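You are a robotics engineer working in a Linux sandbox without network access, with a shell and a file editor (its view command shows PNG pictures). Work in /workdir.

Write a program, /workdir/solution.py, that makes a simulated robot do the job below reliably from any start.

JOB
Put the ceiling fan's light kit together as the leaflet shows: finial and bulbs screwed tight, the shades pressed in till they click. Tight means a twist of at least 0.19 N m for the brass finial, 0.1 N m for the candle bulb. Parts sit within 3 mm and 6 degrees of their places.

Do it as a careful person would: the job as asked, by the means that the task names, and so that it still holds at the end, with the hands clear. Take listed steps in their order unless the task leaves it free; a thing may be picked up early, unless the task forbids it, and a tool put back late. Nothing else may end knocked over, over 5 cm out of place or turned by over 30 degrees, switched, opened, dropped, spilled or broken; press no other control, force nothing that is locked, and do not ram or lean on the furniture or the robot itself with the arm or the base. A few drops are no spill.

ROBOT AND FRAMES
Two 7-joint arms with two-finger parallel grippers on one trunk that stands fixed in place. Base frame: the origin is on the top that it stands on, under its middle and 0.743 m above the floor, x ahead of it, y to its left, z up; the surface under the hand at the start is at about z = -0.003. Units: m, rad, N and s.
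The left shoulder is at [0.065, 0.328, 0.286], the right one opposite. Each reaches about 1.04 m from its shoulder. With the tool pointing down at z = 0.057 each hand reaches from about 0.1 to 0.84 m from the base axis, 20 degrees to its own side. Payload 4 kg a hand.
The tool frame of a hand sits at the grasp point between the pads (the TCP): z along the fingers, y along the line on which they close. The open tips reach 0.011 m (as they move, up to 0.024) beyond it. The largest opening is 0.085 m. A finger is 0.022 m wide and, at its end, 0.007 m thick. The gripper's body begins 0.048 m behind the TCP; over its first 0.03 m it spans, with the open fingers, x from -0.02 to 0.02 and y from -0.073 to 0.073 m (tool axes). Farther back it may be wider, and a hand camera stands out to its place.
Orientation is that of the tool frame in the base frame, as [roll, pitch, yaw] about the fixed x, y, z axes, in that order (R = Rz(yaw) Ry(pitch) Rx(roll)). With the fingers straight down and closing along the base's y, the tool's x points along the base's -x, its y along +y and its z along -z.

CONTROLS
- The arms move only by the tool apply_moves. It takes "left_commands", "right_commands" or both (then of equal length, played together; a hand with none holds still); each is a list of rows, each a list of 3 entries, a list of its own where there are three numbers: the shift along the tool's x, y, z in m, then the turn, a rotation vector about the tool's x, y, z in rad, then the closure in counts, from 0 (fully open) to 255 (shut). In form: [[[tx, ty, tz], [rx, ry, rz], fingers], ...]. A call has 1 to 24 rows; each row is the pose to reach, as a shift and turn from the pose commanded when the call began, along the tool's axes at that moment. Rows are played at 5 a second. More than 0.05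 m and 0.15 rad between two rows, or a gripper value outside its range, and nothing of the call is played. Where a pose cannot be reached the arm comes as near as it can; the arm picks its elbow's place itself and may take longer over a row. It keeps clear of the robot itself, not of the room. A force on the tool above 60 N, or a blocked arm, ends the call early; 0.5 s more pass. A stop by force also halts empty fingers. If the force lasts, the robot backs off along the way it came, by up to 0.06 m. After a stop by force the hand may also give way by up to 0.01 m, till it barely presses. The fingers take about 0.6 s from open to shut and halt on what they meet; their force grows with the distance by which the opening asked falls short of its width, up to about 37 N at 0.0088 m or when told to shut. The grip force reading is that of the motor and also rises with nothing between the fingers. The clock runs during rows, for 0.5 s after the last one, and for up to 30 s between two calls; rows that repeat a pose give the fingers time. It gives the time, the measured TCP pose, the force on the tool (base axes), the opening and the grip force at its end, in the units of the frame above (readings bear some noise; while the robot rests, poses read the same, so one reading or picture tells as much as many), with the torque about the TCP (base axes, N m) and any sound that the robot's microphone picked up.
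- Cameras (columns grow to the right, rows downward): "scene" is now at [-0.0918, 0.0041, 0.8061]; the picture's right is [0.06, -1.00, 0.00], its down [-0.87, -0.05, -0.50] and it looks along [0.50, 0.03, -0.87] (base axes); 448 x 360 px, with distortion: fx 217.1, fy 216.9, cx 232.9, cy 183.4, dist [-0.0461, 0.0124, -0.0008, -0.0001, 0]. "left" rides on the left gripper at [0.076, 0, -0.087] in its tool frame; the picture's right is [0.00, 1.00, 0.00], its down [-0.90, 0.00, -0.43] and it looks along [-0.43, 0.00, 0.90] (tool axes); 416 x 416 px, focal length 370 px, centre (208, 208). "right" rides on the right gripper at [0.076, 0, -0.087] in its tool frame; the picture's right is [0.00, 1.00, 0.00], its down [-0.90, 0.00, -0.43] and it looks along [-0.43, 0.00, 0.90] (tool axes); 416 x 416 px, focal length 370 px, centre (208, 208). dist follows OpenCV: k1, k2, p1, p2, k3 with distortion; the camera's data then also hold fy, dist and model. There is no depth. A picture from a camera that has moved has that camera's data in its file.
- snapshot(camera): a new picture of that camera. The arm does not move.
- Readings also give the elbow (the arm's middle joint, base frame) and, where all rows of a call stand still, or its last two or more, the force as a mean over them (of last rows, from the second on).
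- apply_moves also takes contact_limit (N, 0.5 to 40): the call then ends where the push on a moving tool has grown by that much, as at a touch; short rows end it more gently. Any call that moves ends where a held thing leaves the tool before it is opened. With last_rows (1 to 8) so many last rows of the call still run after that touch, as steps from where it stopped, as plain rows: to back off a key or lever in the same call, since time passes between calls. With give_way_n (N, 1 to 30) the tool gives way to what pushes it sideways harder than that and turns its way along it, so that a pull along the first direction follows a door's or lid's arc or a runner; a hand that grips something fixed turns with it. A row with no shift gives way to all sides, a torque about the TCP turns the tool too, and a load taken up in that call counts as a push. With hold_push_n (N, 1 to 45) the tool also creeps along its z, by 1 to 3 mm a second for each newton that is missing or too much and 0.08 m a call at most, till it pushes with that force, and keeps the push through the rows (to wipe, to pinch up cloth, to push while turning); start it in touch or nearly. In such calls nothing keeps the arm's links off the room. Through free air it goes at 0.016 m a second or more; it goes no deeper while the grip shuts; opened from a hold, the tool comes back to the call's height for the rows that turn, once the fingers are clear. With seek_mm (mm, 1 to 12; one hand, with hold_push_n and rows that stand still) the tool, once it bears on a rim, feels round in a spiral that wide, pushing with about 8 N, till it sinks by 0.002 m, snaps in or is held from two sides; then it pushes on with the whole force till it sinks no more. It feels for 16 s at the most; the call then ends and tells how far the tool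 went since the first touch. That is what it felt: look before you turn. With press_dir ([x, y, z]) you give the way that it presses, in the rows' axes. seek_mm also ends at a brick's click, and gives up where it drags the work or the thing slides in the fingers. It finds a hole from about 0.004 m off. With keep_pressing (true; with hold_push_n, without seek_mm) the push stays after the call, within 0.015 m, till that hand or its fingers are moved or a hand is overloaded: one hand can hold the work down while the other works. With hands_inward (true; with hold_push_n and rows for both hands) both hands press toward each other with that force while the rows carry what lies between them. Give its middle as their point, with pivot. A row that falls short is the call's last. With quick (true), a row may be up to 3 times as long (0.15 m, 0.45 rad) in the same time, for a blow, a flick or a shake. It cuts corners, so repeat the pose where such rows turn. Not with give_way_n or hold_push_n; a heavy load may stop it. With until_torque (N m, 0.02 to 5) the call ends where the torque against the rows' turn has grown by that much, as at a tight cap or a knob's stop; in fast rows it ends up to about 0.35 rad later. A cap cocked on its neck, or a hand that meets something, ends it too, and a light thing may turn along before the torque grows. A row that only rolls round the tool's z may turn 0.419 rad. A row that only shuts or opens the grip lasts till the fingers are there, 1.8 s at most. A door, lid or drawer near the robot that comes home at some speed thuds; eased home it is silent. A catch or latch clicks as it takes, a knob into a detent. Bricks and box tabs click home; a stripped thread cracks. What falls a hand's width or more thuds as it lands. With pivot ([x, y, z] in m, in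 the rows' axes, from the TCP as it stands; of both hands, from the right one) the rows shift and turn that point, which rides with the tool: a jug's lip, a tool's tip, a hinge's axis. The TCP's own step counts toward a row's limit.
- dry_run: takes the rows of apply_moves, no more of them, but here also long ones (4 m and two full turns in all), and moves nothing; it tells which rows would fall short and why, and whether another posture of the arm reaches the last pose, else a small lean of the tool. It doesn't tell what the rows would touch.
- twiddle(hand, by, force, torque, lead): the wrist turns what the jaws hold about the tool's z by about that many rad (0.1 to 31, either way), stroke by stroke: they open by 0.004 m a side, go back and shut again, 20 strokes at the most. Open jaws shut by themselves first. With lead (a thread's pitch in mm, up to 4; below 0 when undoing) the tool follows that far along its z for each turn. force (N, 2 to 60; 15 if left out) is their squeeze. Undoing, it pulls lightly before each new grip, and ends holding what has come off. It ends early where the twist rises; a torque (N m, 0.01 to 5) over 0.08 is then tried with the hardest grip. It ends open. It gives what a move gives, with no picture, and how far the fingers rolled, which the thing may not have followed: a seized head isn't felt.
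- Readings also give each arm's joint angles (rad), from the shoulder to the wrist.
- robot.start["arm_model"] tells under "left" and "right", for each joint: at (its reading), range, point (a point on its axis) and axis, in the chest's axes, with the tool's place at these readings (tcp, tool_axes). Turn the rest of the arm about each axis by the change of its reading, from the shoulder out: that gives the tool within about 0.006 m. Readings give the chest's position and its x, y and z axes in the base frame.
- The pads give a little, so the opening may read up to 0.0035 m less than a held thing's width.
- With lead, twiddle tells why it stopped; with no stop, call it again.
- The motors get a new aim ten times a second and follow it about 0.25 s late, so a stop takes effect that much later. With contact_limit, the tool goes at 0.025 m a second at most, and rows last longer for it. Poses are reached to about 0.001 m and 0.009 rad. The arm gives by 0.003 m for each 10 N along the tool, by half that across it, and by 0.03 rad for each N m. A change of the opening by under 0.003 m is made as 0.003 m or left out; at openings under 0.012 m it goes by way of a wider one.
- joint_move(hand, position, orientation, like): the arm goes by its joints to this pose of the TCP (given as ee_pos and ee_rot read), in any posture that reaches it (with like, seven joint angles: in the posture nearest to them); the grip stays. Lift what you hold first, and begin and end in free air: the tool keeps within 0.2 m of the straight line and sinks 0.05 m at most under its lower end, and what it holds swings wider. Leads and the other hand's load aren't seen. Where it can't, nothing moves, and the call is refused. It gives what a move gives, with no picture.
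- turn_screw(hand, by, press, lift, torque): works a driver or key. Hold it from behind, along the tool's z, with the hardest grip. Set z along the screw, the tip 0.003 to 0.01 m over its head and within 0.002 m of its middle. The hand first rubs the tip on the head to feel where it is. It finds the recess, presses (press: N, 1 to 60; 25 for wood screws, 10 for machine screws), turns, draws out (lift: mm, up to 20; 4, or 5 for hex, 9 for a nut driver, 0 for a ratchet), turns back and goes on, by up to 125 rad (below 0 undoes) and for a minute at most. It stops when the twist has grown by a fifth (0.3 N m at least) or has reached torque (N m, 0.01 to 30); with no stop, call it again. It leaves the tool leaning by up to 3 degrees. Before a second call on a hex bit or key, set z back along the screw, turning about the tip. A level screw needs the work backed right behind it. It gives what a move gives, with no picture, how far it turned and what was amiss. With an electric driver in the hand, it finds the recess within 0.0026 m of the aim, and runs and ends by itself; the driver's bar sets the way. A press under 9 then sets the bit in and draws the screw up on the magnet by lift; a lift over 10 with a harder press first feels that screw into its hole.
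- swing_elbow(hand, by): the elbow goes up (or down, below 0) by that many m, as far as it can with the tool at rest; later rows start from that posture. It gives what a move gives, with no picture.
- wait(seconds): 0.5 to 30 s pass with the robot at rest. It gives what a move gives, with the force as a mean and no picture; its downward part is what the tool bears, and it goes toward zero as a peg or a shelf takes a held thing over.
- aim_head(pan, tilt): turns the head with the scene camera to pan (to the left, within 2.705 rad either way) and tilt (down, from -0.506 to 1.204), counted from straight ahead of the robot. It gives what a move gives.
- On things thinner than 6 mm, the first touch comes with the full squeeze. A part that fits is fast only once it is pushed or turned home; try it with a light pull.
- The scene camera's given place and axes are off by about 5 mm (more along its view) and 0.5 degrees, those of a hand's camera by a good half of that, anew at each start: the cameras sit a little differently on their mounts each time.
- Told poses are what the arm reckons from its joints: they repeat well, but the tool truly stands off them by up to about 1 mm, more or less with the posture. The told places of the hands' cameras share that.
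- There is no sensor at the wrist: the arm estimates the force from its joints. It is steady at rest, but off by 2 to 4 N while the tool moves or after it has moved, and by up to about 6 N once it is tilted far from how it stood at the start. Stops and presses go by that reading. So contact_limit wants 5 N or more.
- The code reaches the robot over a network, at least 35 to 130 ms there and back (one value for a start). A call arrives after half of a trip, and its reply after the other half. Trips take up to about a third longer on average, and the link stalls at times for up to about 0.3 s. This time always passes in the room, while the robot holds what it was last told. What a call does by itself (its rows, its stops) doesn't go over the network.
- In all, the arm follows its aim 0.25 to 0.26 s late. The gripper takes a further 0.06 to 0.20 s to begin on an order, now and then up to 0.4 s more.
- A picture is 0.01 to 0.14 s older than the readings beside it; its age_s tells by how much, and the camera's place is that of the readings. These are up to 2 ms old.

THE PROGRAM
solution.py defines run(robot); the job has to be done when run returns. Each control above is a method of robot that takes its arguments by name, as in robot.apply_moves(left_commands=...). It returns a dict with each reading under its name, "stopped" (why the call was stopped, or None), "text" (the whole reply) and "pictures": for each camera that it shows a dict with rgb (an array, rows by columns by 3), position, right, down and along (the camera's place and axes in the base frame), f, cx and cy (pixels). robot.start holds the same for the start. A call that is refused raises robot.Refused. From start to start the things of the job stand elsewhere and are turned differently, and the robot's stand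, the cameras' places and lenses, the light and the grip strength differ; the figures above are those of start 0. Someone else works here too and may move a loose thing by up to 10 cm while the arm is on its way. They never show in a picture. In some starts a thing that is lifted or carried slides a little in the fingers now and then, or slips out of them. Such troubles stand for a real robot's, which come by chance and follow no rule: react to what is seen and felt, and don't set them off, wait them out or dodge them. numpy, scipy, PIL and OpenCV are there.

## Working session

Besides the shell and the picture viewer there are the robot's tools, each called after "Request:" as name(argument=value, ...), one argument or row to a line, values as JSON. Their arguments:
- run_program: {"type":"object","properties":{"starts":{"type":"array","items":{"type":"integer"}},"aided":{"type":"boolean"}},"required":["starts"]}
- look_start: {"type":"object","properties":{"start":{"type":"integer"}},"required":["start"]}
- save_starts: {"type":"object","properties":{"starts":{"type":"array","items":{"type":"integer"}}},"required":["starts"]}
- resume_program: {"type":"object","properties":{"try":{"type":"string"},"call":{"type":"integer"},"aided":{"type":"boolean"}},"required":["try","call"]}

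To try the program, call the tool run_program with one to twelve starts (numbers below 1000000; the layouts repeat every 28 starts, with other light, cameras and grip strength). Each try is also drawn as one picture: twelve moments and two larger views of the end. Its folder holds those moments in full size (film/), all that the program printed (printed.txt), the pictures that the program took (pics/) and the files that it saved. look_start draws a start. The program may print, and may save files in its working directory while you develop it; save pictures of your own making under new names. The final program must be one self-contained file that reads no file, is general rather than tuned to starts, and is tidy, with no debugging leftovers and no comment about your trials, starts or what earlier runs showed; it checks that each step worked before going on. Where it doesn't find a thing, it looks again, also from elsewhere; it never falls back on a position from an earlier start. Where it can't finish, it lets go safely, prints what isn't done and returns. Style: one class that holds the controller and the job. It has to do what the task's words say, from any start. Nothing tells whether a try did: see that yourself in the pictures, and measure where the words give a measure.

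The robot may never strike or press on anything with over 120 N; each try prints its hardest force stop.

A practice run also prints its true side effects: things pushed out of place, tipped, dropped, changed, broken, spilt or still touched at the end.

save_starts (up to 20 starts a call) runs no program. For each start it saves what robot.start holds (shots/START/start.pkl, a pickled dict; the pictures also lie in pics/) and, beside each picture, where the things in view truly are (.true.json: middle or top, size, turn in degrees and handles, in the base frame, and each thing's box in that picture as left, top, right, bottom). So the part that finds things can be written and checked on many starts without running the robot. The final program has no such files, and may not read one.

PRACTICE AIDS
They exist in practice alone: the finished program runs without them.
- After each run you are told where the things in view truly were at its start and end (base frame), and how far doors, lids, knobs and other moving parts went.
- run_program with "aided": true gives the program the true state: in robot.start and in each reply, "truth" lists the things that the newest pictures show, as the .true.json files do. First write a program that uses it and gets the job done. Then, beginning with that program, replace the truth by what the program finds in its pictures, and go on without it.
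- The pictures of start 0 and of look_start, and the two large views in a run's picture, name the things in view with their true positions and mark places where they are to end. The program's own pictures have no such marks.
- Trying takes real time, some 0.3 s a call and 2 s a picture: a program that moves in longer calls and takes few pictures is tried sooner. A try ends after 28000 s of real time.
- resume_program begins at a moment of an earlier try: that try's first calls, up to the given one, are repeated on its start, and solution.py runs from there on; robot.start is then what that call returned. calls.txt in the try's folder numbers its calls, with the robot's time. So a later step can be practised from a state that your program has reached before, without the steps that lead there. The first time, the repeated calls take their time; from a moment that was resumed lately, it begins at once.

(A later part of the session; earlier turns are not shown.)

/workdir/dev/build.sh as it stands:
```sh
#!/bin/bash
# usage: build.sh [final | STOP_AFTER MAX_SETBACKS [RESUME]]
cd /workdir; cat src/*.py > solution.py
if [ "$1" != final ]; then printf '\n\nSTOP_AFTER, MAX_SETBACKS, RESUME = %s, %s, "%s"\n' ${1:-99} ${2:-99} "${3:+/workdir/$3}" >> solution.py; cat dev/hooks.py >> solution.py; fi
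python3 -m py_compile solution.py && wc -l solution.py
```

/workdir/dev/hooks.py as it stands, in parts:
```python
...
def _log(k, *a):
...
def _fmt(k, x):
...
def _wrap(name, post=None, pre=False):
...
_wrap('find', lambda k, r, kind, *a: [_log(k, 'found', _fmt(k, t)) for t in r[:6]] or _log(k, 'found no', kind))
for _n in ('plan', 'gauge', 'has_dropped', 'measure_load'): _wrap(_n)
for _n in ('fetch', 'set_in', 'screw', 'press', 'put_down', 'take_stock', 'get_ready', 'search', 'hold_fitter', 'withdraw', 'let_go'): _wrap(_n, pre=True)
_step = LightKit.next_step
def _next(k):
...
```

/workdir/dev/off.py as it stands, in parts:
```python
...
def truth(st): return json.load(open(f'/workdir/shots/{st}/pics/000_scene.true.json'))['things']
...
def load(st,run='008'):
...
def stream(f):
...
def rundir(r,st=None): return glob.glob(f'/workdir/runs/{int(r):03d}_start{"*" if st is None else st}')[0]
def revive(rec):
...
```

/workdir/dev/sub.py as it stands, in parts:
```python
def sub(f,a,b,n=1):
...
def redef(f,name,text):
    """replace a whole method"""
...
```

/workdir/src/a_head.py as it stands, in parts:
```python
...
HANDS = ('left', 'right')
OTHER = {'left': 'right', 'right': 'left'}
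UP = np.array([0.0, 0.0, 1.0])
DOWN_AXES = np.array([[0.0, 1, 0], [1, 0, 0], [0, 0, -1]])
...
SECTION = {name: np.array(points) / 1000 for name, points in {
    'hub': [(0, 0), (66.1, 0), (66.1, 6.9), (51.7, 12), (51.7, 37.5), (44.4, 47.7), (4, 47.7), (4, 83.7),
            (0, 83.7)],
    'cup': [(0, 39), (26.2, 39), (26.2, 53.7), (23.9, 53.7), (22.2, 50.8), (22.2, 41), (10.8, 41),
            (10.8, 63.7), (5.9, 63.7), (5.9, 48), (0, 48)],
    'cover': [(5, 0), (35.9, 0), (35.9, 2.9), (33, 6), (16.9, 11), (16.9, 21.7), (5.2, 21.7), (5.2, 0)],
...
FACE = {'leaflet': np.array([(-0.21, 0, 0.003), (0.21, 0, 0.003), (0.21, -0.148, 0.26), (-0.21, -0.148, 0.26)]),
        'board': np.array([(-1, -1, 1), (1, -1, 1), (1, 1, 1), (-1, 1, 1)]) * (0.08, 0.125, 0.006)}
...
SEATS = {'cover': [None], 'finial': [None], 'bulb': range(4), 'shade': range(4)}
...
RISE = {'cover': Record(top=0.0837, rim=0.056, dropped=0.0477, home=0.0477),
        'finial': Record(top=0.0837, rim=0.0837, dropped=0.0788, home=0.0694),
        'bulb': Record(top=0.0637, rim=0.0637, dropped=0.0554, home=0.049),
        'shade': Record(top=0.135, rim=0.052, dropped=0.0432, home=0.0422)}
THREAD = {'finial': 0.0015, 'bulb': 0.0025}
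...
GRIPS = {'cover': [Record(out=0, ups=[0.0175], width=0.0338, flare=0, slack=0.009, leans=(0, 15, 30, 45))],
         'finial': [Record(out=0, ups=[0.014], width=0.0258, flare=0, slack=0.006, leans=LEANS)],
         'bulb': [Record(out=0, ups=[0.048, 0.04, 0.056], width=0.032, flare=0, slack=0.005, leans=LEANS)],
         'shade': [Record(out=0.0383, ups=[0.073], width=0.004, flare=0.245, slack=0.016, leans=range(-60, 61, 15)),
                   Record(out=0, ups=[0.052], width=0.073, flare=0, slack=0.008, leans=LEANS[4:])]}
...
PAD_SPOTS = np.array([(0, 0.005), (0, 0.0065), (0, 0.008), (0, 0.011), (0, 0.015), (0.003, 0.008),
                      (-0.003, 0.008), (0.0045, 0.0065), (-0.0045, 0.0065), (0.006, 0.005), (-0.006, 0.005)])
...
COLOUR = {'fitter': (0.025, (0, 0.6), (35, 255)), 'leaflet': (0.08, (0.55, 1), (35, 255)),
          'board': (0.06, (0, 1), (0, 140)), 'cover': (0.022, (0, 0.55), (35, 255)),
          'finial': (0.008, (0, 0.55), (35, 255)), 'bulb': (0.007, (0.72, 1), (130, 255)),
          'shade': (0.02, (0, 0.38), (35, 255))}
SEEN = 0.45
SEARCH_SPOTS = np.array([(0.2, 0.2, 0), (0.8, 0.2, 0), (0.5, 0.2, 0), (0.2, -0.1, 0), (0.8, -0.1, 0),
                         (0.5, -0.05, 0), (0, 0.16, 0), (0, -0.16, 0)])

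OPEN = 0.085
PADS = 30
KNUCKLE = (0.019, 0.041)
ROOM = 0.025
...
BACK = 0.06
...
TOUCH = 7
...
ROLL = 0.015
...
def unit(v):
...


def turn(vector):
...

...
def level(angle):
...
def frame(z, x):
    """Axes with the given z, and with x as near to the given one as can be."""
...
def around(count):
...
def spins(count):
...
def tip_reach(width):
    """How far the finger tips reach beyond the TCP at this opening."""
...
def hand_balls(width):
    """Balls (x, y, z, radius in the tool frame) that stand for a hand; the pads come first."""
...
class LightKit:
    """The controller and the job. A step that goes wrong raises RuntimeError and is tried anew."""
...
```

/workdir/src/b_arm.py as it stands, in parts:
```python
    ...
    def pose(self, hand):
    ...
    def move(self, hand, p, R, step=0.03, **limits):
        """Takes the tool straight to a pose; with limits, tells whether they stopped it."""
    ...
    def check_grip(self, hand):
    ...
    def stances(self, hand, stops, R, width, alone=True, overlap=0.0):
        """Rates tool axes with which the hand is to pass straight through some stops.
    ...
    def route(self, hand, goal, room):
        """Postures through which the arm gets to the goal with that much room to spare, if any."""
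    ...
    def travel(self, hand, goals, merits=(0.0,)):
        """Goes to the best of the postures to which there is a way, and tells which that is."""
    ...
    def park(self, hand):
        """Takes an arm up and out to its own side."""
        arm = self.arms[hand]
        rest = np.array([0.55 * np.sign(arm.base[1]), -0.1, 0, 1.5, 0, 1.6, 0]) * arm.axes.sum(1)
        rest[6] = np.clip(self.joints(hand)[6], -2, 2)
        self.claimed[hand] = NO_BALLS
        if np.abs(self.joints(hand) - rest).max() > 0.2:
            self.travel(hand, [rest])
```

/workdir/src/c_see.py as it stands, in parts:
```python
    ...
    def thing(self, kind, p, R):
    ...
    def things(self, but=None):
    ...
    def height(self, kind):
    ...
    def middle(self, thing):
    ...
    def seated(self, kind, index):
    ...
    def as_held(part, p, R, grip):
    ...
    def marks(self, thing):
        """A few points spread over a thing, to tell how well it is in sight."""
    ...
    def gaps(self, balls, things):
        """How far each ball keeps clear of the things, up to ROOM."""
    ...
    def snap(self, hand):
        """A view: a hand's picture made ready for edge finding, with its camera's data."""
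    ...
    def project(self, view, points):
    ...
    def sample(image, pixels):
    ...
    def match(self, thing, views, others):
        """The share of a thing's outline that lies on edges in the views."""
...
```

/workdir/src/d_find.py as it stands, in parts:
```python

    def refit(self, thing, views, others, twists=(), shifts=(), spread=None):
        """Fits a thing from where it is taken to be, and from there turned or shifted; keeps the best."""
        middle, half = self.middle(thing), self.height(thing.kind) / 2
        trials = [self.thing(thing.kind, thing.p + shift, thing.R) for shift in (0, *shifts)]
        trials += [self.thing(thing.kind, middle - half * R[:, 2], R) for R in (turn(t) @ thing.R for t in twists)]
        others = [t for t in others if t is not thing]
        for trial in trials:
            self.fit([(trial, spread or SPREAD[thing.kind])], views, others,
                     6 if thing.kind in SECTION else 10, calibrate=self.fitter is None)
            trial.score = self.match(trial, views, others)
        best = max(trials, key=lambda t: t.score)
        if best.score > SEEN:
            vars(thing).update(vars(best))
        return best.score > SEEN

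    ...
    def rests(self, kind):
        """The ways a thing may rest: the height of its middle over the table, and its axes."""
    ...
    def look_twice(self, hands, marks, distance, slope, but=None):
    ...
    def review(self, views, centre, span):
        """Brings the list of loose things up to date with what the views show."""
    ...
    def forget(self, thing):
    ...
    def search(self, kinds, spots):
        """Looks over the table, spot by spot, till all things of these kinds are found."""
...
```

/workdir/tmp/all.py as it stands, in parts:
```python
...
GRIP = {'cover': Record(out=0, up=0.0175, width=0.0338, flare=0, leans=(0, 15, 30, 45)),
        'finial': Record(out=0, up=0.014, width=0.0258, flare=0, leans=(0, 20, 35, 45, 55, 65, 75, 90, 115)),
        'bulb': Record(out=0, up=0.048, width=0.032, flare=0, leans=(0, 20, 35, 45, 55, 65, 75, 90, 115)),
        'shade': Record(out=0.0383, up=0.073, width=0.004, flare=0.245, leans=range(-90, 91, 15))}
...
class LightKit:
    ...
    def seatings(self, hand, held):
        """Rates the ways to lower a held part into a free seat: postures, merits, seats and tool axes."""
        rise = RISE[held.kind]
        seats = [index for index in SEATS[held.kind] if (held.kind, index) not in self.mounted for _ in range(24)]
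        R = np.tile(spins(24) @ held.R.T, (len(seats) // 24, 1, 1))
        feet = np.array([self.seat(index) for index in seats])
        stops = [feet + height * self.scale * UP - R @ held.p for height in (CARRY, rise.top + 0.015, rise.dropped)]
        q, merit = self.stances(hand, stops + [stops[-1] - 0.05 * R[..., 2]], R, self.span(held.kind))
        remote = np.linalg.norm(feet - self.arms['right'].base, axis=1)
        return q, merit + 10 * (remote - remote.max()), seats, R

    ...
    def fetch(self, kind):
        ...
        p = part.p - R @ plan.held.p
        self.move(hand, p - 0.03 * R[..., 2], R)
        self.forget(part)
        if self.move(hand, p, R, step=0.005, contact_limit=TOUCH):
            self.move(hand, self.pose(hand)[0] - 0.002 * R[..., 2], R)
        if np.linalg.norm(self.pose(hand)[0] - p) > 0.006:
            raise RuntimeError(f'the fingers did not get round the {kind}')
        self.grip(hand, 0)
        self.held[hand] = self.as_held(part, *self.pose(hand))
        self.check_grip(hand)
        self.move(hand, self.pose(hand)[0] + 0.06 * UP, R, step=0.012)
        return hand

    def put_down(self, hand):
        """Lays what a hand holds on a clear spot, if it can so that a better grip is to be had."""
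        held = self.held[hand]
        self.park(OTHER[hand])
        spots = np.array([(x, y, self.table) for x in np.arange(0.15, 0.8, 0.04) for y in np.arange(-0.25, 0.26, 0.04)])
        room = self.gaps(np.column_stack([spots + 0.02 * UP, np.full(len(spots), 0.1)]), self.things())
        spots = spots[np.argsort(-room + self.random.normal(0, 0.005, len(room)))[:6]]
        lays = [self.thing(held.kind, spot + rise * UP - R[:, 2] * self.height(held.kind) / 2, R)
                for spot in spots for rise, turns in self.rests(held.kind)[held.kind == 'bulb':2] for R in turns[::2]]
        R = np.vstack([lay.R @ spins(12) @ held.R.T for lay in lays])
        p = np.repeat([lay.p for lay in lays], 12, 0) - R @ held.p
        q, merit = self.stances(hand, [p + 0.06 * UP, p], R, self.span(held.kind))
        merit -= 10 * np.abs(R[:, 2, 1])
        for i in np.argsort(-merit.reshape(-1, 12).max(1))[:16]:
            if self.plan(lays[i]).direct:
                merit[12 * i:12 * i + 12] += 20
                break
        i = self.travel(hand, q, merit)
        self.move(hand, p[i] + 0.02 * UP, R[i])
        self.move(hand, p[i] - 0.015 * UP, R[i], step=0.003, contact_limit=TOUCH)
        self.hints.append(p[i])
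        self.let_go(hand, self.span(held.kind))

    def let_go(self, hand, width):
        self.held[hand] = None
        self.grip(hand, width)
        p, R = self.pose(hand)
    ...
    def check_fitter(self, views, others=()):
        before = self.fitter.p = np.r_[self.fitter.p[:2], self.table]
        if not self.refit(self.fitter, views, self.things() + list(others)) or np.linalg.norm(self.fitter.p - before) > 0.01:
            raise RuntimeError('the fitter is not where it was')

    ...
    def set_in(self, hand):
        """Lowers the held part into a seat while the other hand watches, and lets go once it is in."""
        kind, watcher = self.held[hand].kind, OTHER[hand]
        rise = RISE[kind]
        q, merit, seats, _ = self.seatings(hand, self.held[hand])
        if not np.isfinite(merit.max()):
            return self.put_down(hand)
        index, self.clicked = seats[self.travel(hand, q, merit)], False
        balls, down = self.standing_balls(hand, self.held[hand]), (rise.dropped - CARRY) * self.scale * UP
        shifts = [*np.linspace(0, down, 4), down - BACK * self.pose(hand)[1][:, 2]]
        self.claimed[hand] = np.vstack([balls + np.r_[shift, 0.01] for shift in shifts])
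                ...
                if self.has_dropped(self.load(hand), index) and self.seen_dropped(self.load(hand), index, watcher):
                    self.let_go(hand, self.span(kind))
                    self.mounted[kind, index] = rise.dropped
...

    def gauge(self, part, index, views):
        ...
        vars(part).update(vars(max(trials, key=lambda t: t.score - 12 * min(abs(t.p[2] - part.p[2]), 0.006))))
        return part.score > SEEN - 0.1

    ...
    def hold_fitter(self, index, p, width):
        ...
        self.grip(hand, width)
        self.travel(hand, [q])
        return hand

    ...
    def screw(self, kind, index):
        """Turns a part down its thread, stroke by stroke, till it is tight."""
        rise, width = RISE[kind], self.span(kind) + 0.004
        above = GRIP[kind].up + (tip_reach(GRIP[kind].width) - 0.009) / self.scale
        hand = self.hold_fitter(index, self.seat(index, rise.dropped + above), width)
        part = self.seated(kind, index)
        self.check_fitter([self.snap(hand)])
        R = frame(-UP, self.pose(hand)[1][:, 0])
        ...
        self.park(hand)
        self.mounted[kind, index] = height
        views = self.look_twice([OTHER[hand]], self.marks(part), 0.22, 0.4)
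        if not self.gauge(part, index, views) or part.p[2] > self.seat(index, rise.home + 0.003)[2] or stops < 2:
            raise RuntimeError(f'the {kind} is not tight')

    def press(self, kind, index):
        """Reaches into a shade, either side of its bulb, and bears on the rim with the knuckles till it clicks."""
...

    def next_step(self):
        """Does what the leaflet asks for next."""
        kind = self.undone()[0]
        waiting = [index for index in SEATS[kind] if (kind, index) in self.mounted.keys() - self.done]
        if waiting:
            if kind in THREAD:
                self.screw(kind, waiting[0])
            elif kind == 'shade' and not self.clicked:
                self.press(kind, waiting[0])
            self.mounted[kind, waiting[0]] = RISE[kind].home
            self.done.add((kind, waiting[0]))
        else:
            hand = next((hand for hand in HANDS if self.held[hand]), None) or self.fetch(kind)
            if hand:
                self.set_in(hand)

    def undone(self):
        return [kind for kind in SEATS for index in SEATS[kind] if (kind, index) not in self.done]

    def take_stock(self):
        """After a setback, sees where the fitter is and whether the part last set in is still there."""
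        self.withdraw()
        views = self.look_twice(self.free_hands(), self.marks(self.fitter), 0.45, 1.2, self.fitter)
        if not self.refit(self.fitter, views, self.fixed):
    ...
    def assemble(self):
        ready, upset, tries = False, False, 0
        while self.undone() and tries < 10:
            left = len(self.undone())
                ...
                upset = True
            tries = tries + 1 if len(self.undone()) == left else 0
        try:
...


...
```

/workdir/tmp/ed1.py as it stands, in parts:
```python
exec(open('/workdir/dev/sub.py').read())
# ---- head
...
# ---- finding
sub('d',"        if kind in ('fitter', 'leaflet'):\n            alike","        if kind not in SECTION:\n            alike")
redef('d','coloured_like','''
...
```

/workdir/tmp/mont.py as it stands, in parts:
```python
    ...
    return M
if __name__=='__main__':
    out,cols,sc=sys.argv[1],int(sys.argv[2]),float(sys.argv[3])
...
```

```bash
cd /workdir && cat > tmp/ed2.py <<'E'
exec(open('/workdir/dev/sub.py').read())
redef('e','span','''
    def span(self, grip, more=0.0):
        """The opening with which the fingers pass a part."""
        return min(grip.width * self.scale + grip.slack + more, OPEN)
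''')
redef('e','grasps','''
    def grasps(self, part, grip):
        """Ways to take a part where it lies: TCPs, tool axes, their worth, and how each holds it."""
        lean, side, spin = (grid.ravel() for grid in np.meshgrid(np.radians(grip.leans), [0, np.pi], around(48)))
        spun = part.R @ turn(np.outer(spin, UP))
        R = spun @ turn([0, grip.flare, 0]) @ turn(np.outer(lean, [1, 0, 0])) @ turn(np.outer(side, UP)) @ DOWN_AXES
        sound = (R[:, 2, 2] < -0.3) & (np.abs(R[:, 2, 1]) < (1 if grip.out else 0.5))
        lean, side, spun, R = lean[sound], side[sound], spun[sound], R[sound]
        across, depth = np.tile(PAD_SPOTS.T, len(grip.ups))
        up = np.repeat(grip.ups, len(PAD_SPOTS))
        touch = np.array([grip.out + 0 * up, 0 * up, up]) * self.scale
        spots = np.array([across, 0 * up, tip_reach(grip.width * self.scale) - depth])
        p = part.p + np.swapaxes(spun @ touch - R @ spots, 1, 2)
        local = hand_balls(self.span(grip))
        points = p[:, :, None] + np.einsum('nij,bj->nbi', R, local[:, :3])[:, None]
        balls = np.concatenate([points, np.broadcast_to(local[:, 3:], points.shape[:-1] + (1,))], -1)
        r, h = SECTION[part.kind].T * self.scale
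        lowest = np.min(part.p[2] + h * part.R[2, 2] - r * np.hypot(*part.R[:2, 2]))
        ground = np.clip(lowest, self.table + 0.001, self.table + 0.006)
        gap = np.min([self.gaps(balls, self.things(part)), self.gaps(balls, [part]) + 0.002,
                      balls[..., 2] - balls[..., 3] - ground], axis=(0, 3))
        worth = 1000 * (np.minimum(depth, 0.009 - 0.7 * np.abs(across)) + 0.15 * depth - 0.3 * np.abs(up - up[0])
                        + 4 * np.minimum(gap, 0) + 1.6 * np.minimum(gap, 0.003) + 0.15 * np.minimum(gap, 0.01))
        best = np.arange(len(R)), worth.argmax(1)
        worth = worth[best] - 2 * np.minimum(lean, np.pi / 2) ** 2 - 4 * R[:, 2, 2]
        return p[best], R, worth, list(zip(lean, side))
''')
sub('e',"R, self.span(held.kind))\n        remote","R, self.span(held.grip, WIDER))\n        remote")
sub('a','OPEN = 0.085\n','OPEN = 0.085\nWIDER = 0.004\n')
redef('e','plan','''
    def plans(self, part):
        """Good ways to take a part, best first; one from which it can't go straight to a seat counts far less."""
        plans = []
        for grip in GRIPS[part.kind]:
            p, R, worth, holds = self.grasps(part, grip)
            for hand in HANDS if holds else []:
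                q, merit = self.stances(hand, [p - BACK * R[..., 2], p, p + 0.06 * UP], R, self.span(grip), overlap=0.006)
                for i in {holds[i]: i for i in np.argsort(merit + worth)}.values():
                    plans.append(Record(worth=merit[i] + worth[i] + self.random.normal(0, 0.1 + self.tries / 2),
                                        part=part, hand=hand, q=q[i], held=self.as_held(part, p[i], R[i], grip)))
        good = []
        for plan in sorted(plans, key=lambda each: -each.worth):
            if plan.worth > max([each.worth - 2 for each in good] + [-100]):
                onward = self.seatings(plan.hand, plan.held)[1].max()
                plan.worth, plan.direct = plan.worth + max(onward, -14), np.isfinite(onward)
                good.append(plan)
        return sorted(good, key=lambda each: -each.worth)
''')
redef('e','fetch','''
    def choose(self, kind):
        """The part of that kind which is easiest to get."""
        if all(t.kind != kind for t in self.loose):
            self.search([kind], self.hints[:-3:-1] + list(SEARCH_SPOTS + self.random.normal(0, 0.02, 3)))
        parts = [part for part in self.loose if part.kind == kind]
        if not parts:
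            raise RuntimeError(f'no {kind} is to be seen')
        plans = [plan for part in parts for plan in self.plans(part)] if len(parts) > 1 else []
        return max(plans, key=lambda each: each.worth).part if plans else parts[0]

    def fetch(self, part):
        """Looks at a part closely and takes it up, unless it has gone."""
        hands = [plan.hand for plan in self.plans(part)[:1]] or HANDS
        self.park(OTHER[hands[0]])
        views = self.look_twice(hands, self.marks(part), 0.18 + self.height(part.kind) / 2, 0.9, part)
        self.review(views, part.p, 0.12)
        if all(t is not part for t in self.loose):
            return
        self.refit(part, views, self.things(), np.outer([0.4, -0.4, np.pi], unit(np.cross(part.R[:, 2], UP))))
        plans = self.plans(part)
        if not plans:
            self.forget(part)
            raise RuntimeError(f'no hand can get at the {part.kind}')
        hand, grip = plans[0].hand, plans[0].held.grip
        plans = [plan for plan in plans if plan.hand == hand and plan.held.grip is grip]
        self.park(OTHER[hand])
        self.grip(hand, self.span(grip))
        held = plans[self.travel(hand, np.array([plan.q for plan in plans]), [plan.worth for plan in plans])].held
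        view = self.snap(hand)
        there = self.refit(part, views + [view], self.things()) and self.match(part, [view], self.things()) > FAINT
        self.forget(part)
        if not there:
            return
        R = part.R @ held.R.T
        p = part.p - R @ held.p
        self.move(hand, p - 0.045 * R[..., 2], R)
        if self.move(hand, p, R, step=0.005, contact_limit=TOUCH):
            self.move(hand, self.pose(hand)[0] - 0.002 * R[..., 2], R)
        if np.linalg.norm(self.pose(hand)[0] - p) > 0.006:
            raise RuntimeError(f'the fingers did not get round the {part.kind}')
        self.grip(hand, 0)
        self.held[hand] = self.as_held(part, *self.pose(hand), grip)
        self.check_grip(hand)
        self.move(hand, self.pose(hand)[0] + 0.06 * UP, R, step=0.012)

    def secure_bulb(self):
        """Bulbs may roll a little once the board is touched: the one that might roll off it is laid on the table."""
        risks = []
        for board, bulb in itertools.permutations(self.loose, 2):
            if (board.kind, bulb.kind) == ('board', 'bulb') and abs(bulb.R[2, 2]) < 0.5:
                belly = bulb.p + bulb.R[:, 2] * GRIPS['bulb'][0].ups[0] * self.scale
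                for way in np.outer([1, -1], unit(np.cross(bulb.R[:, 2], UP))):
                    steps = np.arange(-0.003, ROLL, 0.001)
                    track = (belly + np.outer(steps, way) - board.p) @ board.R / self.scale
                    off = (np.abs(track) > FACE['board'][2])[:, :2].any(1)
                    if off[-1] and not off[0]:
                        risks.append((steps[off.argmax()] + ROLL / 2 * way[0], bulb))
        if risks:
            self.fetch(min(risks, key=lambda risk: risk[0])[1])
        for hand in HANDS:
            if self.held[hand]:
                self.put_down(hand)
''')
redef('e','put_down','''
    def put_down(self, hand):
        """Lays what a hand holds on a clear spot, if it can so that a better grip is to be had."""
        held = self.held[hand]
        held.R = frame(held.R[:, 2], np.array([0.0, 1, 0]))
        self.park(OTHER[hand])
        spots = np.array([(x, y, self.table) for x in np.arange(0.15, 0.8, 0.03) for y in np.arange(-0.15, 0.25, 0.03)])
        room = self.gaps(np.column_stack([spots + 0.02 * UP, np.full(len(spots), 0.1)]), self.things())
        room -= 0.02 * np.linalg.norm(spots - self.pose(hand)[0], axis=1)
        spots = spots[np.argsort(-room + self.random.normal(0, 0.004, len(room)))[:6]]
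        lays = [self.thing(held.kind, spot + rise * UP - R[:, 2] * self.height(held.kind) / 2, R)
                for spot in spots for rise, turns in self.rests(held.kind)[held.kind == 'bulb':2] for R in turns[::2]]
        R = np.vstack([lay.R @ spins(12) @ held.R.T for lay in lays])
        p = np.repeat([lay.p for lay in lays], 12, 0) - R @ held.p
        q, merit = self.stances(hand, [p + 0.06 * UP, p], R, self.span(held.grip, WIDER))
        merit -= 10 * np.abs(R[:, 2, 1])
        for i in np.argsort(-merit.reshape(-1, 12).max(1))[:16]:
            if any(plan.direct for plan in self.plans(lays[i])[:1]):
                merit[12 * i:12 * i + 12] += 20
                break
        i = self.travel(hand, q, merit)
        self.move(hand, p[i] + 0.02 * UP, R[i])
        self.move(hand, p[i] - 0.015 * UP, R[i], step=0.003, contact_limit=TOUCH)
        self.loose.append(self.load(hand))
        self.let_go(hand, self.span(held.grip, WIDER))
''')
sub('e',"        kind, watcher = self.held[hand].kind, OTHER[hand]\n","        kind, grip, watcher = self.held[hand].kind, self.held[hand].grip, OTHER[hand]\n")
sub('e',"self.let_go(hand, self.span(kind))","self.let_go(hand, self.span(grip, WIDER * (kind != 'shade')))")
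sub('e',"self.as_held(part, *self.pose(hand))\n                return part","self.as_held(part, *self.pose(hand), self.held[hand].grip)\n                return part")
sub('e','''        rise, width = RISE[kind], self.span(kind) + 0.004
        above = GRIP[kind].up + (tip_reach(GRIP[kind].width) - 0.009) / self.scale
''','''        rise, grip = RISE[kind], GRIPS[kind][0]
        width, above = self.span(grip, 2 * WIDER), grip.ups[0] + (tip_reach(grip.width) - 0.009) / self.scale
''')
sub('e',"        part = self.seated(kind, index)\n        self.check_fitter([self.snap(hand)])","        self.check_fitter([self.snap(hand)])")
sub('e',"        self.mounted[kind, index] = height\n","        self.mounted[kind, index] = height\n        part = self.seated(kind, index)\n")
redef('e','next_step','''
    def next_step(self):
        """Does what the leaflet asks for next."""
        kind = self.undone()[0]
        waiting = [index for index in SEATS[kind] if (kind, index) in self.mounted.keys() - self.done]
        if not self.settled:
            self.settled = True
            self.secure_bulb()
        elif waiting:
            if kind in THREAD:
                self.screw(kind, waiting[0])
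            elif kind == 'shade' and not self.clicked:
                self.press(kind, waiting[0])
            self.mounted[kind, waiting[0]] = RISE[kind].home
            self.done.add((kind, waiting[0]))
        elif not any(self.held.values()):
            self.fetch(self.choose(kind))
        for hand in HANDS:
            if self.held[hand] and self.held[hand].kind == kind:
                self.set_in(hand)
            elif self.held[hand]:
                self.put_down(hand)
''')
sub('e','''        if risks:
            self.fetch(min(risks, key=lambda risk: risk[0])[1])
        for hand in HANDS:
            if self.held[hand]:
                self.put_down(hand)
''','''        if risks:
            self.fetch(min(risks, key=lambda risk: risk[0])[1])
        self.settled = not risks or any(self.held.values())
''')
sub('e','''        if not self.settled:
            self.settled = True
''','''        if not self.settled and self.tries < 3 and not self.mounted:
''')
sub('e',"the one that might roll off it is laid on the table.","one that might roll off it is taken up first.")
sub('e',"ready, upset, tries = False, False, 0","ready, upset = False, False")
sub('e',"and tries < 10:","and self.tries < 16:")
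sub('e',"            tries = tries + 1 if","            self.tries = self.tries + 1 if")
sub('e',"return part.score > SEEN - 0.1","return part.score > FAINT")
sub('a',"SEEN = 0.45\n","SEEN = 0.45\nFAINT = 0.35\n")
sub('c',"shifts=(), spread=None):","shifts=(), spread=None, least=SEEN):")
sub('c','''        if best.score > SEEN:
            vars(thing).update(vars(best))
        return best.score > SEEN''','''        if best.score > least:
            vars(thing).update(vars(best))
        return best.score > least''')
sub('e','''        if not self.refit(self.fitter, views, self.things() + list(others)) or np.linalg.norm(self.fitter.p - before) > 0.01:''','''        there = self.refit(self.fitter, views, self.things() + list(others), least=FAINT)
        if not there or np.linalg.norm(self.fitter.p - before) > 0.01:''')
sub('b',"self.travel(hand, [rest])","self.travel(hand, rest[None])")
sub('e',"self.travel(hand, [q])","self.travel(hand, q[None])")
sub('/workdir/dev/hooks.py',"for _n in ('plan', 'gauge',","_wrap('plans', lambda k, r, part: _log(k, 'plans', _fmt(k, part), len(r), _fmt(k, r[:1])))\nfor _n in ('gauge',")
sub('/workdir/dev/hooks.py',"'withdraw', 'let_go'","'withdraw', 'let_go', 'secure_bulb'")
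E
python3 tmp/ed2.py && dev/build.sh 99 6
cat > tmp/tboard.py <<'E'
exec(open('/workdir/dev/off.py').read())
for d in sorted(glob.glob('/workdir/runs/038_start*')+glob.glob('/workdir/runs/040_start*')):
    st=int(d.split('start')[1]); f=open(d+'/views.pkl','rb'); S=[pickle.load(f) for _ in range(12)]
    k=revive(S[11]); k.tries=0; V=[view(S[10]),view(S[11])]; t=time.time()
    k.review(V,np.r_[SEARCH_SPOTS[0][:2],k.table],0.24); dt=time.time()-t
    out=[]
    for x in k.loose:
        c=[np.array(u['centre'])-k.middle(x) for u in truth(st) if u['name'].endswith(x.kind)]
        e=min(c,key=np.linalg.norm); out.append('%s %.2f %.0f'%(x.kind[:2],x.score,np.linalg.norm(e[:2])*1e3))
    b=[x for x in k.loose if x.kind=='board']
    print(st,'%.1fs'%dt,*out,sep=' | ',end=' ')
    if b: print(np.degrees(np.arctan2(b[0].R[1,0],b[0].R[0,0])).round(),[u['yaw'] for u in truth(st) if u['name']=='bulb board'],[np.percentile(k.sample(v.rgb,k.project(v,b[0].p+0.06*level(around(7)))[None]).max(2),25).round() for v in V])
    else: print()
    pickle.dump((vars(k)),open(f'/workdir/tmp/k{st}.pkl','wb'))
E
python3 tmp/tboard.py
```

```text
0 | 16.7s | bo 0.62 1 | co 0.72 1 | bu 0.62 1 | bu 0.61 2 | bu 0.58 0 | bu 0.48 4 -5.0 [175.0] [np.float32(84.0), np.float32(84.0)]
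1 | 16.5s | bo 0.67 1 | co 0.83 1 | bu 0.72 1 | bu 0.72 0 | bu 0.71 1 | bu 0.54 2 | fi 0.58 2 5.0 [-175.0] [np.float32(71.0), np.float32(58.0)]
2 | 16.9s | bo 0.64 0 | co 0.65 1 | bu 0.69 1 | bu 0.66 0 | bu 0.65 1 | bu 0.59 1 3.0 [-177.0] [np.float32(64.0), np.float32(53.0)]
7 | 15.4s | bo 0.64 1 | co 0.79 1 | bu 0.71 0 | bu 0.68 1 | bu 0.65 1 | bu 0.64 1 | fi 0.57 1 -2.0 [178.0] [np.float32(74.0), np.float32(54.0)]
10 | 19.0s | bo 0.67 1 | co 0.76 0 | bu 0.77 1 | bu 0.72 1 | bu 0.71 1 | bu 0.70 0 | fi 0.63 0 6.0 [-174.0] [np.float32(136.0), np.float32(75.0)]
12 | 15.1s | bo 0.74 1 | co 0.80 2 | bu 0.71 1 | bu 0.71 2 | bu 0.70 2 | bu 0.52 6 | fi 0.63 2 6.0 [-174.0] [np.float32(60.0), np.float32(51.0)]
13 | 15.2s | bo 0.69 1 | co 0.82 1 | bu 0.77 1 | bu 0.75 1 | bu 0.73 0 | bu 0.69 0 | fi 0.66 1 -4.0 [176.0] [np.float32(75.0), np.float32(57.0)]
4 | 16.7s | bo 0.73 1 | co 0.77 2 | bu 0.72 1 | bu 0.69 2 | bu 0.61 1 | bu 0.50 3 | fi 0.63 1 -4.0 [176.0] [np.float32(74.0), np.float32(68.0)]
5 | 17.9s | bo 0.64 1 | co 0.75 1 | bu 0.65 1 | bu 0.64 1 | bu 0.63 1 | bu 0.63 2 | fi 0.54 1 -6.0 [174.0] [np.float32(91.0), np.float32(96.0)]
6 | 14.9s | bo 0.73 1 | co 0.83 1 | bu 0.78 1 | bu 0.75 0 | bu 0.71 1 | bu 0.69 1 | fi 0.63 1 0.0 [-180.0] [np.float32(54.0), np.float32(81.0)]
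8 | 15.1s | bo 0.54 1 | co 0.70 2 | bu 0.58 3 | bu 0.58 2 | bu 0.55 2 | bu 0.53 1 | fi 0.50 2 -5.0 [175.0] [np.float32(81.0), np.float32(85.0)]
9 | 16.0s | bo 0.67 1 | co 0.77 1 | bu 0.73 1 | bu 0.70 1 | bu 0.68 2 | bu 0.64 1 | fi 0.57 1 -0.0 [180.0] [np.float32(79.0), np.float32(63.0)]Traceback (most recent call last):
  File "/workdir/tmp/ed2.py", line 197, in <module>
    sub('c',"shifts=(), spread=None):","shifts=(), spread=None, least=SEEN):")
    ~~~^^^^^^^^^^^^^^^^^^^^^^^^^^^^^^^^^^^^^^^^^^^^^^^^^^^^^^^^^^^^^^^^^^^^^^^
  File "<string>", line 3, in sub
AssertionError: ('/workdir/src/c_see.py', 'shifts=(), spread=None):')
```

```bash
cd /workdir && grep -n "def refit" src/*.py; python3 - <<'E'
s=open('/workdir/tmp/ed2.py').read()
rest=s[s.index('sub(\'c\',"shifts=(), spread=None):"'):].replace("sub('c',","sub('d',")
exec(open('/workdir/dev/sub.py').read()); exec(rest)
sub('a',"(0, 1), (0, 140))","(0, 1), (0, 170))")
E
dev/build.sh 99 6
cat > tmp/tplan.py <<'E'
exec(open('/workdir/dev/off.py').read())
def desc(k,x):
    R=x.part.R@x.held.R.T; p=x.part.p-R@x.held.p
    b=hand_balls(k.span(x.held.grip)); b[:,:3]=b[:,:3]@R.T+p
    return '%.0f%s%s l%.0f g%.0f'%(x.worth,x.hand[0],'' if x.direct else '*',np.degrees(np.arccos(np.clip(-x.held.R[2,2],-1,1))),1e3*k.gaps(b,k.things(x.part)).min())
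if __name__=='__main__':
  for st in (0,1,2,4,5,6,7,8,9,10,12,13):
    k=LightKit.__new__(LightKit); vars(k).update(pickle.load(open(f'/workdir/tmp/k{st}.pkl','rb'))); out=[]; t=time.time()
    for x in k.loose:
        if x.kind=='board': continue
        P=k.plans(x); out.append(x.kind[:2]+' '+(desc(k,P[0])+' n%d'%len(P) if P else 'NONE'))
    k.fetch=lambda b: out.append('SECURE %s'%np.round(k.middle(b)[:2],3)); k.secure_bulb()
    print(st,'%.0fs'%(time.time()-t),*out,sep=' | ')
  for run,st,v,kind in ((40,12,170,'shade'),(40,6,73,'bulb'),(40,4,75,'bulb'),(40,8,79,'bulb')):
    k=revive(stream(rundir(run,st)+'/views.pkl')[v]); k.tries=0
    for x in k.loose:
        if x.kind==kind:
            P=k.plans(x); print(st,k.middle(x),x.R[:,2],[desc(k,p) for p in P[:5]])
E
python3 tmp/tplan.py
```

```text
src/d_find.py:2:    def refit(self, thing, views, others, twists=(), shifts=(), spread=None):
1408 solution.py
0 | 3s | co 17r l0 g9 n4 | bu 2l l90 g3 n17 | bu 19r l0 g5 n11 | bu 8r l75 g2 n6 | bu 17l l55 g14 n17
1 | 3s | co 17r l0 g11 n4 | bu 19r l20 g20 n11 | bu 16l l55 g4 n15 | bu 14l l65 g4 n9 | bu 13r l75 g3 n4 | fi -8r* l135 g5 n5 | SECURE [0.149 0.101]
2 | 2s | co 16r l0 g10 n6 | bu 14r l75 g4 n14 | bu 16l l55 g3 n10 | bu 15l l45 g3 n9 | bu 14r l75 g3 n10 | SECURE [0.189 0.158]
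4 | 2s | co 17r l0 g10 n4 | bu 14l l65 g7 n11 | bu 14l l45 g4 n11 | bu 12l l65 g2 n12 | bu 14r l65 g21 n5 | fi 9l l55 g5 n12 | SECURE [0.161 0.071]
5 | 2s | co 17r l0 g9 n4 | bu 0r* l105 g4 n14 | bu 16r l65 g3 n10 | bu 16r l55 g3 n19 | bu 11r l55 g3 n15 | fi 9r l65 g3 n10 | SECURE [0.25  0.084]
6 | 2s | co 17r l0 g10 n4 | bu 14r l75 g4 n13 | bu 14l l65 g10 n11 | bu 9r l45 g0 n14 | bu 6r l55 g-0 n15 | fi 3r l90 g3 n10 | SECURE [0.218 0.102]
7 | 2s | co 16r l0 g10 n9 | bu 15l l65 g3 n13 | bu 11l l55 g4 n19 | bu 13l l55 g3 n15 | bu 7r l45 g1 n9 | fi 7r l75 g3 n9
8 | 3s | co 17r l0 g10 n4 | bu 19r l0 g20 n14 | bu 13l l55 g3 n13 | bu 17r l55 g6 n13 | bu 5r l75 g4 n20 | fi 16r l0 g4 n4 | SECURE [0.171 0.225]
9 | 2s | co 17r l0 g6 n4 | bu 19r l20 g19 n14 | bu 3r l90 g18 n10 | bu -2r* l105 g25 n11 | bu 16l l55 g4 n11 | fi -3r* l90 g4 n7
10 | 3s | co 14r l15 g3 n9 | bu 18l l20 g8 n15 | bu 16l l55 g23 n11 | bu 10r l75 g2 n19 | bu 14r l65 g4 n7 | fi 12r l55 g4 n7
12 | 2s | co 15r l15 g10 n8 | bu 15r l55 g3 n18 | bu 10r l90 g4 n12 | bu 10l l45 g4 n8 | bu 15r l65 g3 n16 | fi 10l l45 g3 n7
13 | 3s | co 17r l0 g11 n4 | bu 19r l20 g20 n14 | bu 11r l75 g3 n10 | bu 13r l65 g3 n5 | bu 8l l90 g3 n16 | fi 16r l20 g3 n3
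6 [0.3231 0.2033 0.0142] [ 0.922  -0.3794  0.0772] ['7r l55 g1', '5l l65 g1', '5r l65 g1', '5r l75 g1', '5l l55 g1']
6 [0.2707 0.1928 0.0142] [ 0.7664 -0.6383  0.0719] ['7r l55 g-0', '6r l45 g-1', '6r l65 g-0', '6r l35 g-1', '5r l45 g-0']
4 [0.0738 0.2376 0.013 ] [-0.7314 -0.678   0.0737] ['-7r* l90 g12', '-9r* l90 g12', '-10r* l105 g3', '-11r* l105 g3']
8 [0.0518 0.2438 0.0129] [-0.4932 -0.8679 -0.0599] ['-3l l65 g16', '-4l l65 g16', '-8r* l90 g19', '-12r* l90 g13', '-13r* l75 g23']
```

```bash
cd /workdir && grep "found <shade\|refit <shade" runs/040_start12/trace.txt | tail -3; cat > tmp/tplan2.py <<'E'
exec(open('/workdir/tmp/tplan.py').read().split("if __name__")[0])
k=LightKit.__new__(LightKit); vars(k).update(pickle.load(open(f'/workdir/tmp/k1.pkl','rb')))
k.loose=[t for t in k.loose if t.kind=='board']
for h in HANDS:
    arm=k.arms[h]; k.now[h+'_joint angles']=np.array([0.55*np.sign(arm.base[1]),-0.1,0,1.5,0,1.6,0])*arm.axes.sum(1); k.now[h+'_gripper_width']=0.04
def test(kind,xy,heads):
    out=[]
    for a in heads:
        rise,slope={'finial':(0.0133,0),'bulb':(0.0163,0.05),'shade':(0.036,0.18)}[kind]
        R=frame(level(np.radians(a))+slope*UP,UP); x=k.thing(kind,np.r_[xy,k.table+rise]-R[:,2]*k.height(kind)/2,R)
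        P=k.plans(x)
        out.append('%s%s'%(desc(k,P[0]),'' if k.route(P[0].hand,P[0].q,0.02) else ' NOWAY') if P else 'NONE')
    print(kind,xy,*out,sep=' | ',flush=True)
for xy in [(0.088,0.245),(0.064,0.241),(0.135,0.33),(0.13,0.39)]: test('finial',xy,range(0,360,45))
for xy in [(0.05,0.244),(0.02,0.135),(-0.137,0.275),(-0.08,0.15),(0.09,0.03)]: test('bulb',xy,range(0,360,45))
for xy in [(0.79,0.117),(0.9,0.35),(0.7,-0.05)]: test('shade',xy,range(0,360,45))
E
python3 tmp/tplan2.py
```

```text
1968.0   175   found <shade [0.7936 0.117  0.0307] [ 0.42 -0.89  0.17] 0.68 err[-0.6 -0.   0.3]>
1986.0   176  refit <shade [0.7928 0.117  0.0304] [ 0.41 -0.9   0.17] 0.68 err[0.2 0.  0.6]> [v186 v187] True
1986.0   176  refit <shade [0.7928 0.117  0.0304] [ 0.41 -0.9   0.17] 0.68 err[ 0.2 -0.   0.6]> [v186 v187] True
finial | (0.088, 0.245) | 11r l35 g14 | -2r l75 g7 | -8r* l105 g20 | -4r* l105 g19 | -4r* l120 g8 | -1r l90 g4 | 8l l45 g21 | 12r l35 g19
finial | (0.064, 0.241) | 10r l35 g5 | -3r l75 g5 | -9r* l105 g25 | -4r* l120 g20 | -7r* l120 g2 | -12l l45 g14 NOWAY | 5l l45 g25 | 12r l35 g16
finial | (0.135, 0.33) | 8l l45 g4 | 3l l45 g0 | -45r* l135 g-6 | -6r* l120 g4 | -9l* l135 g4 | -9l* l135 g4 | -17r l45 g-4 | 10r l35 g3
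finial | (0.13, 0.39) | 10l l45 g18 | 10l l45 g25 | 9l l45 g17 | 8l l35 g3 | -7l* l135 g24 | -7l* l135 g25 | -3r l75 g8 | 10r l55 g4
bulb | (0.05, 0.244) | 8r l35 g5 | 2r l90 g7 | -9r* l105 g17 | -2r* l120 g10 | -9l l20 g11 NOWAY | 2r l90 g17 | 7l l45 g25 | 14r l35 g18
bulb | (0.02, 0.135) | 15r l45 g25 | 11r l55 g25 | 4r l75 g17 | -4r* l120 g18 | -2r* l120 g25 | 1l l90 g15 | 5l l65 g15 | 12r l55 g14
bulb | (-0.137, 0.275) | -10l* l105 g25 | -3l l75 g25 | 13l l35 g25 | 13l l35 g25 | -3l l75 g25 | -6r l45 g25 NOWAY | -7l* l150 g25 | -5l* l135 g25
bulb | (-0.08, 0.15) | 14r l35 g25 | -4r l45 g25 | -13l l90 g25 | -5l l20 g25 | -4r* l135 g25 | -6l l55 g25 NOWAY | -8l l75 g25 NOWAY | 6r l45 g16
bulb | (0.09, 0.03) | 15l l45 g21 | 14r l75 g18 | 11r l75 g7 | 7r l90 g3 | -1r* l105 g10 | 5l l75 g8 | 8l l90 g4 | 15l l55 g8
shade | (0.79, 0.117) | 13l l90 g25 | 15l l75 g25 | 18l l33 g25 | 18l l20 g25 | 18l l20 g25 | 18l l33 g25 | 17r l47 g25 | 14l l90 g25
shade | (0.9, 0.35) | 0l* l120 g25 | 12l l90 g25 | 16l l47 g25 | 18l l33 g25 | 18l l20 g25 | 18l l20 g25 | 17l l47 g25 | 12l l90 g25
shade | (0.7, -0.05) | 14l l90 g25 | 17l l47 g25 | 18l l33 g25 | 18l l20 g25 | 18l l33 g7 | 16r l47 g10 | 18r l47 g25 | 17r l47 g25
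```

```bash
cd /workdir && dev/build.sh 99 12 && cp solution.py bak/v042.py; rm -f runs/0[0-2]*/views.pkl.tmp; df -h /workdir | tail -1
```

```text
1408 solution.py
/dev/vda        252G  3.9G   78G   5% /
```

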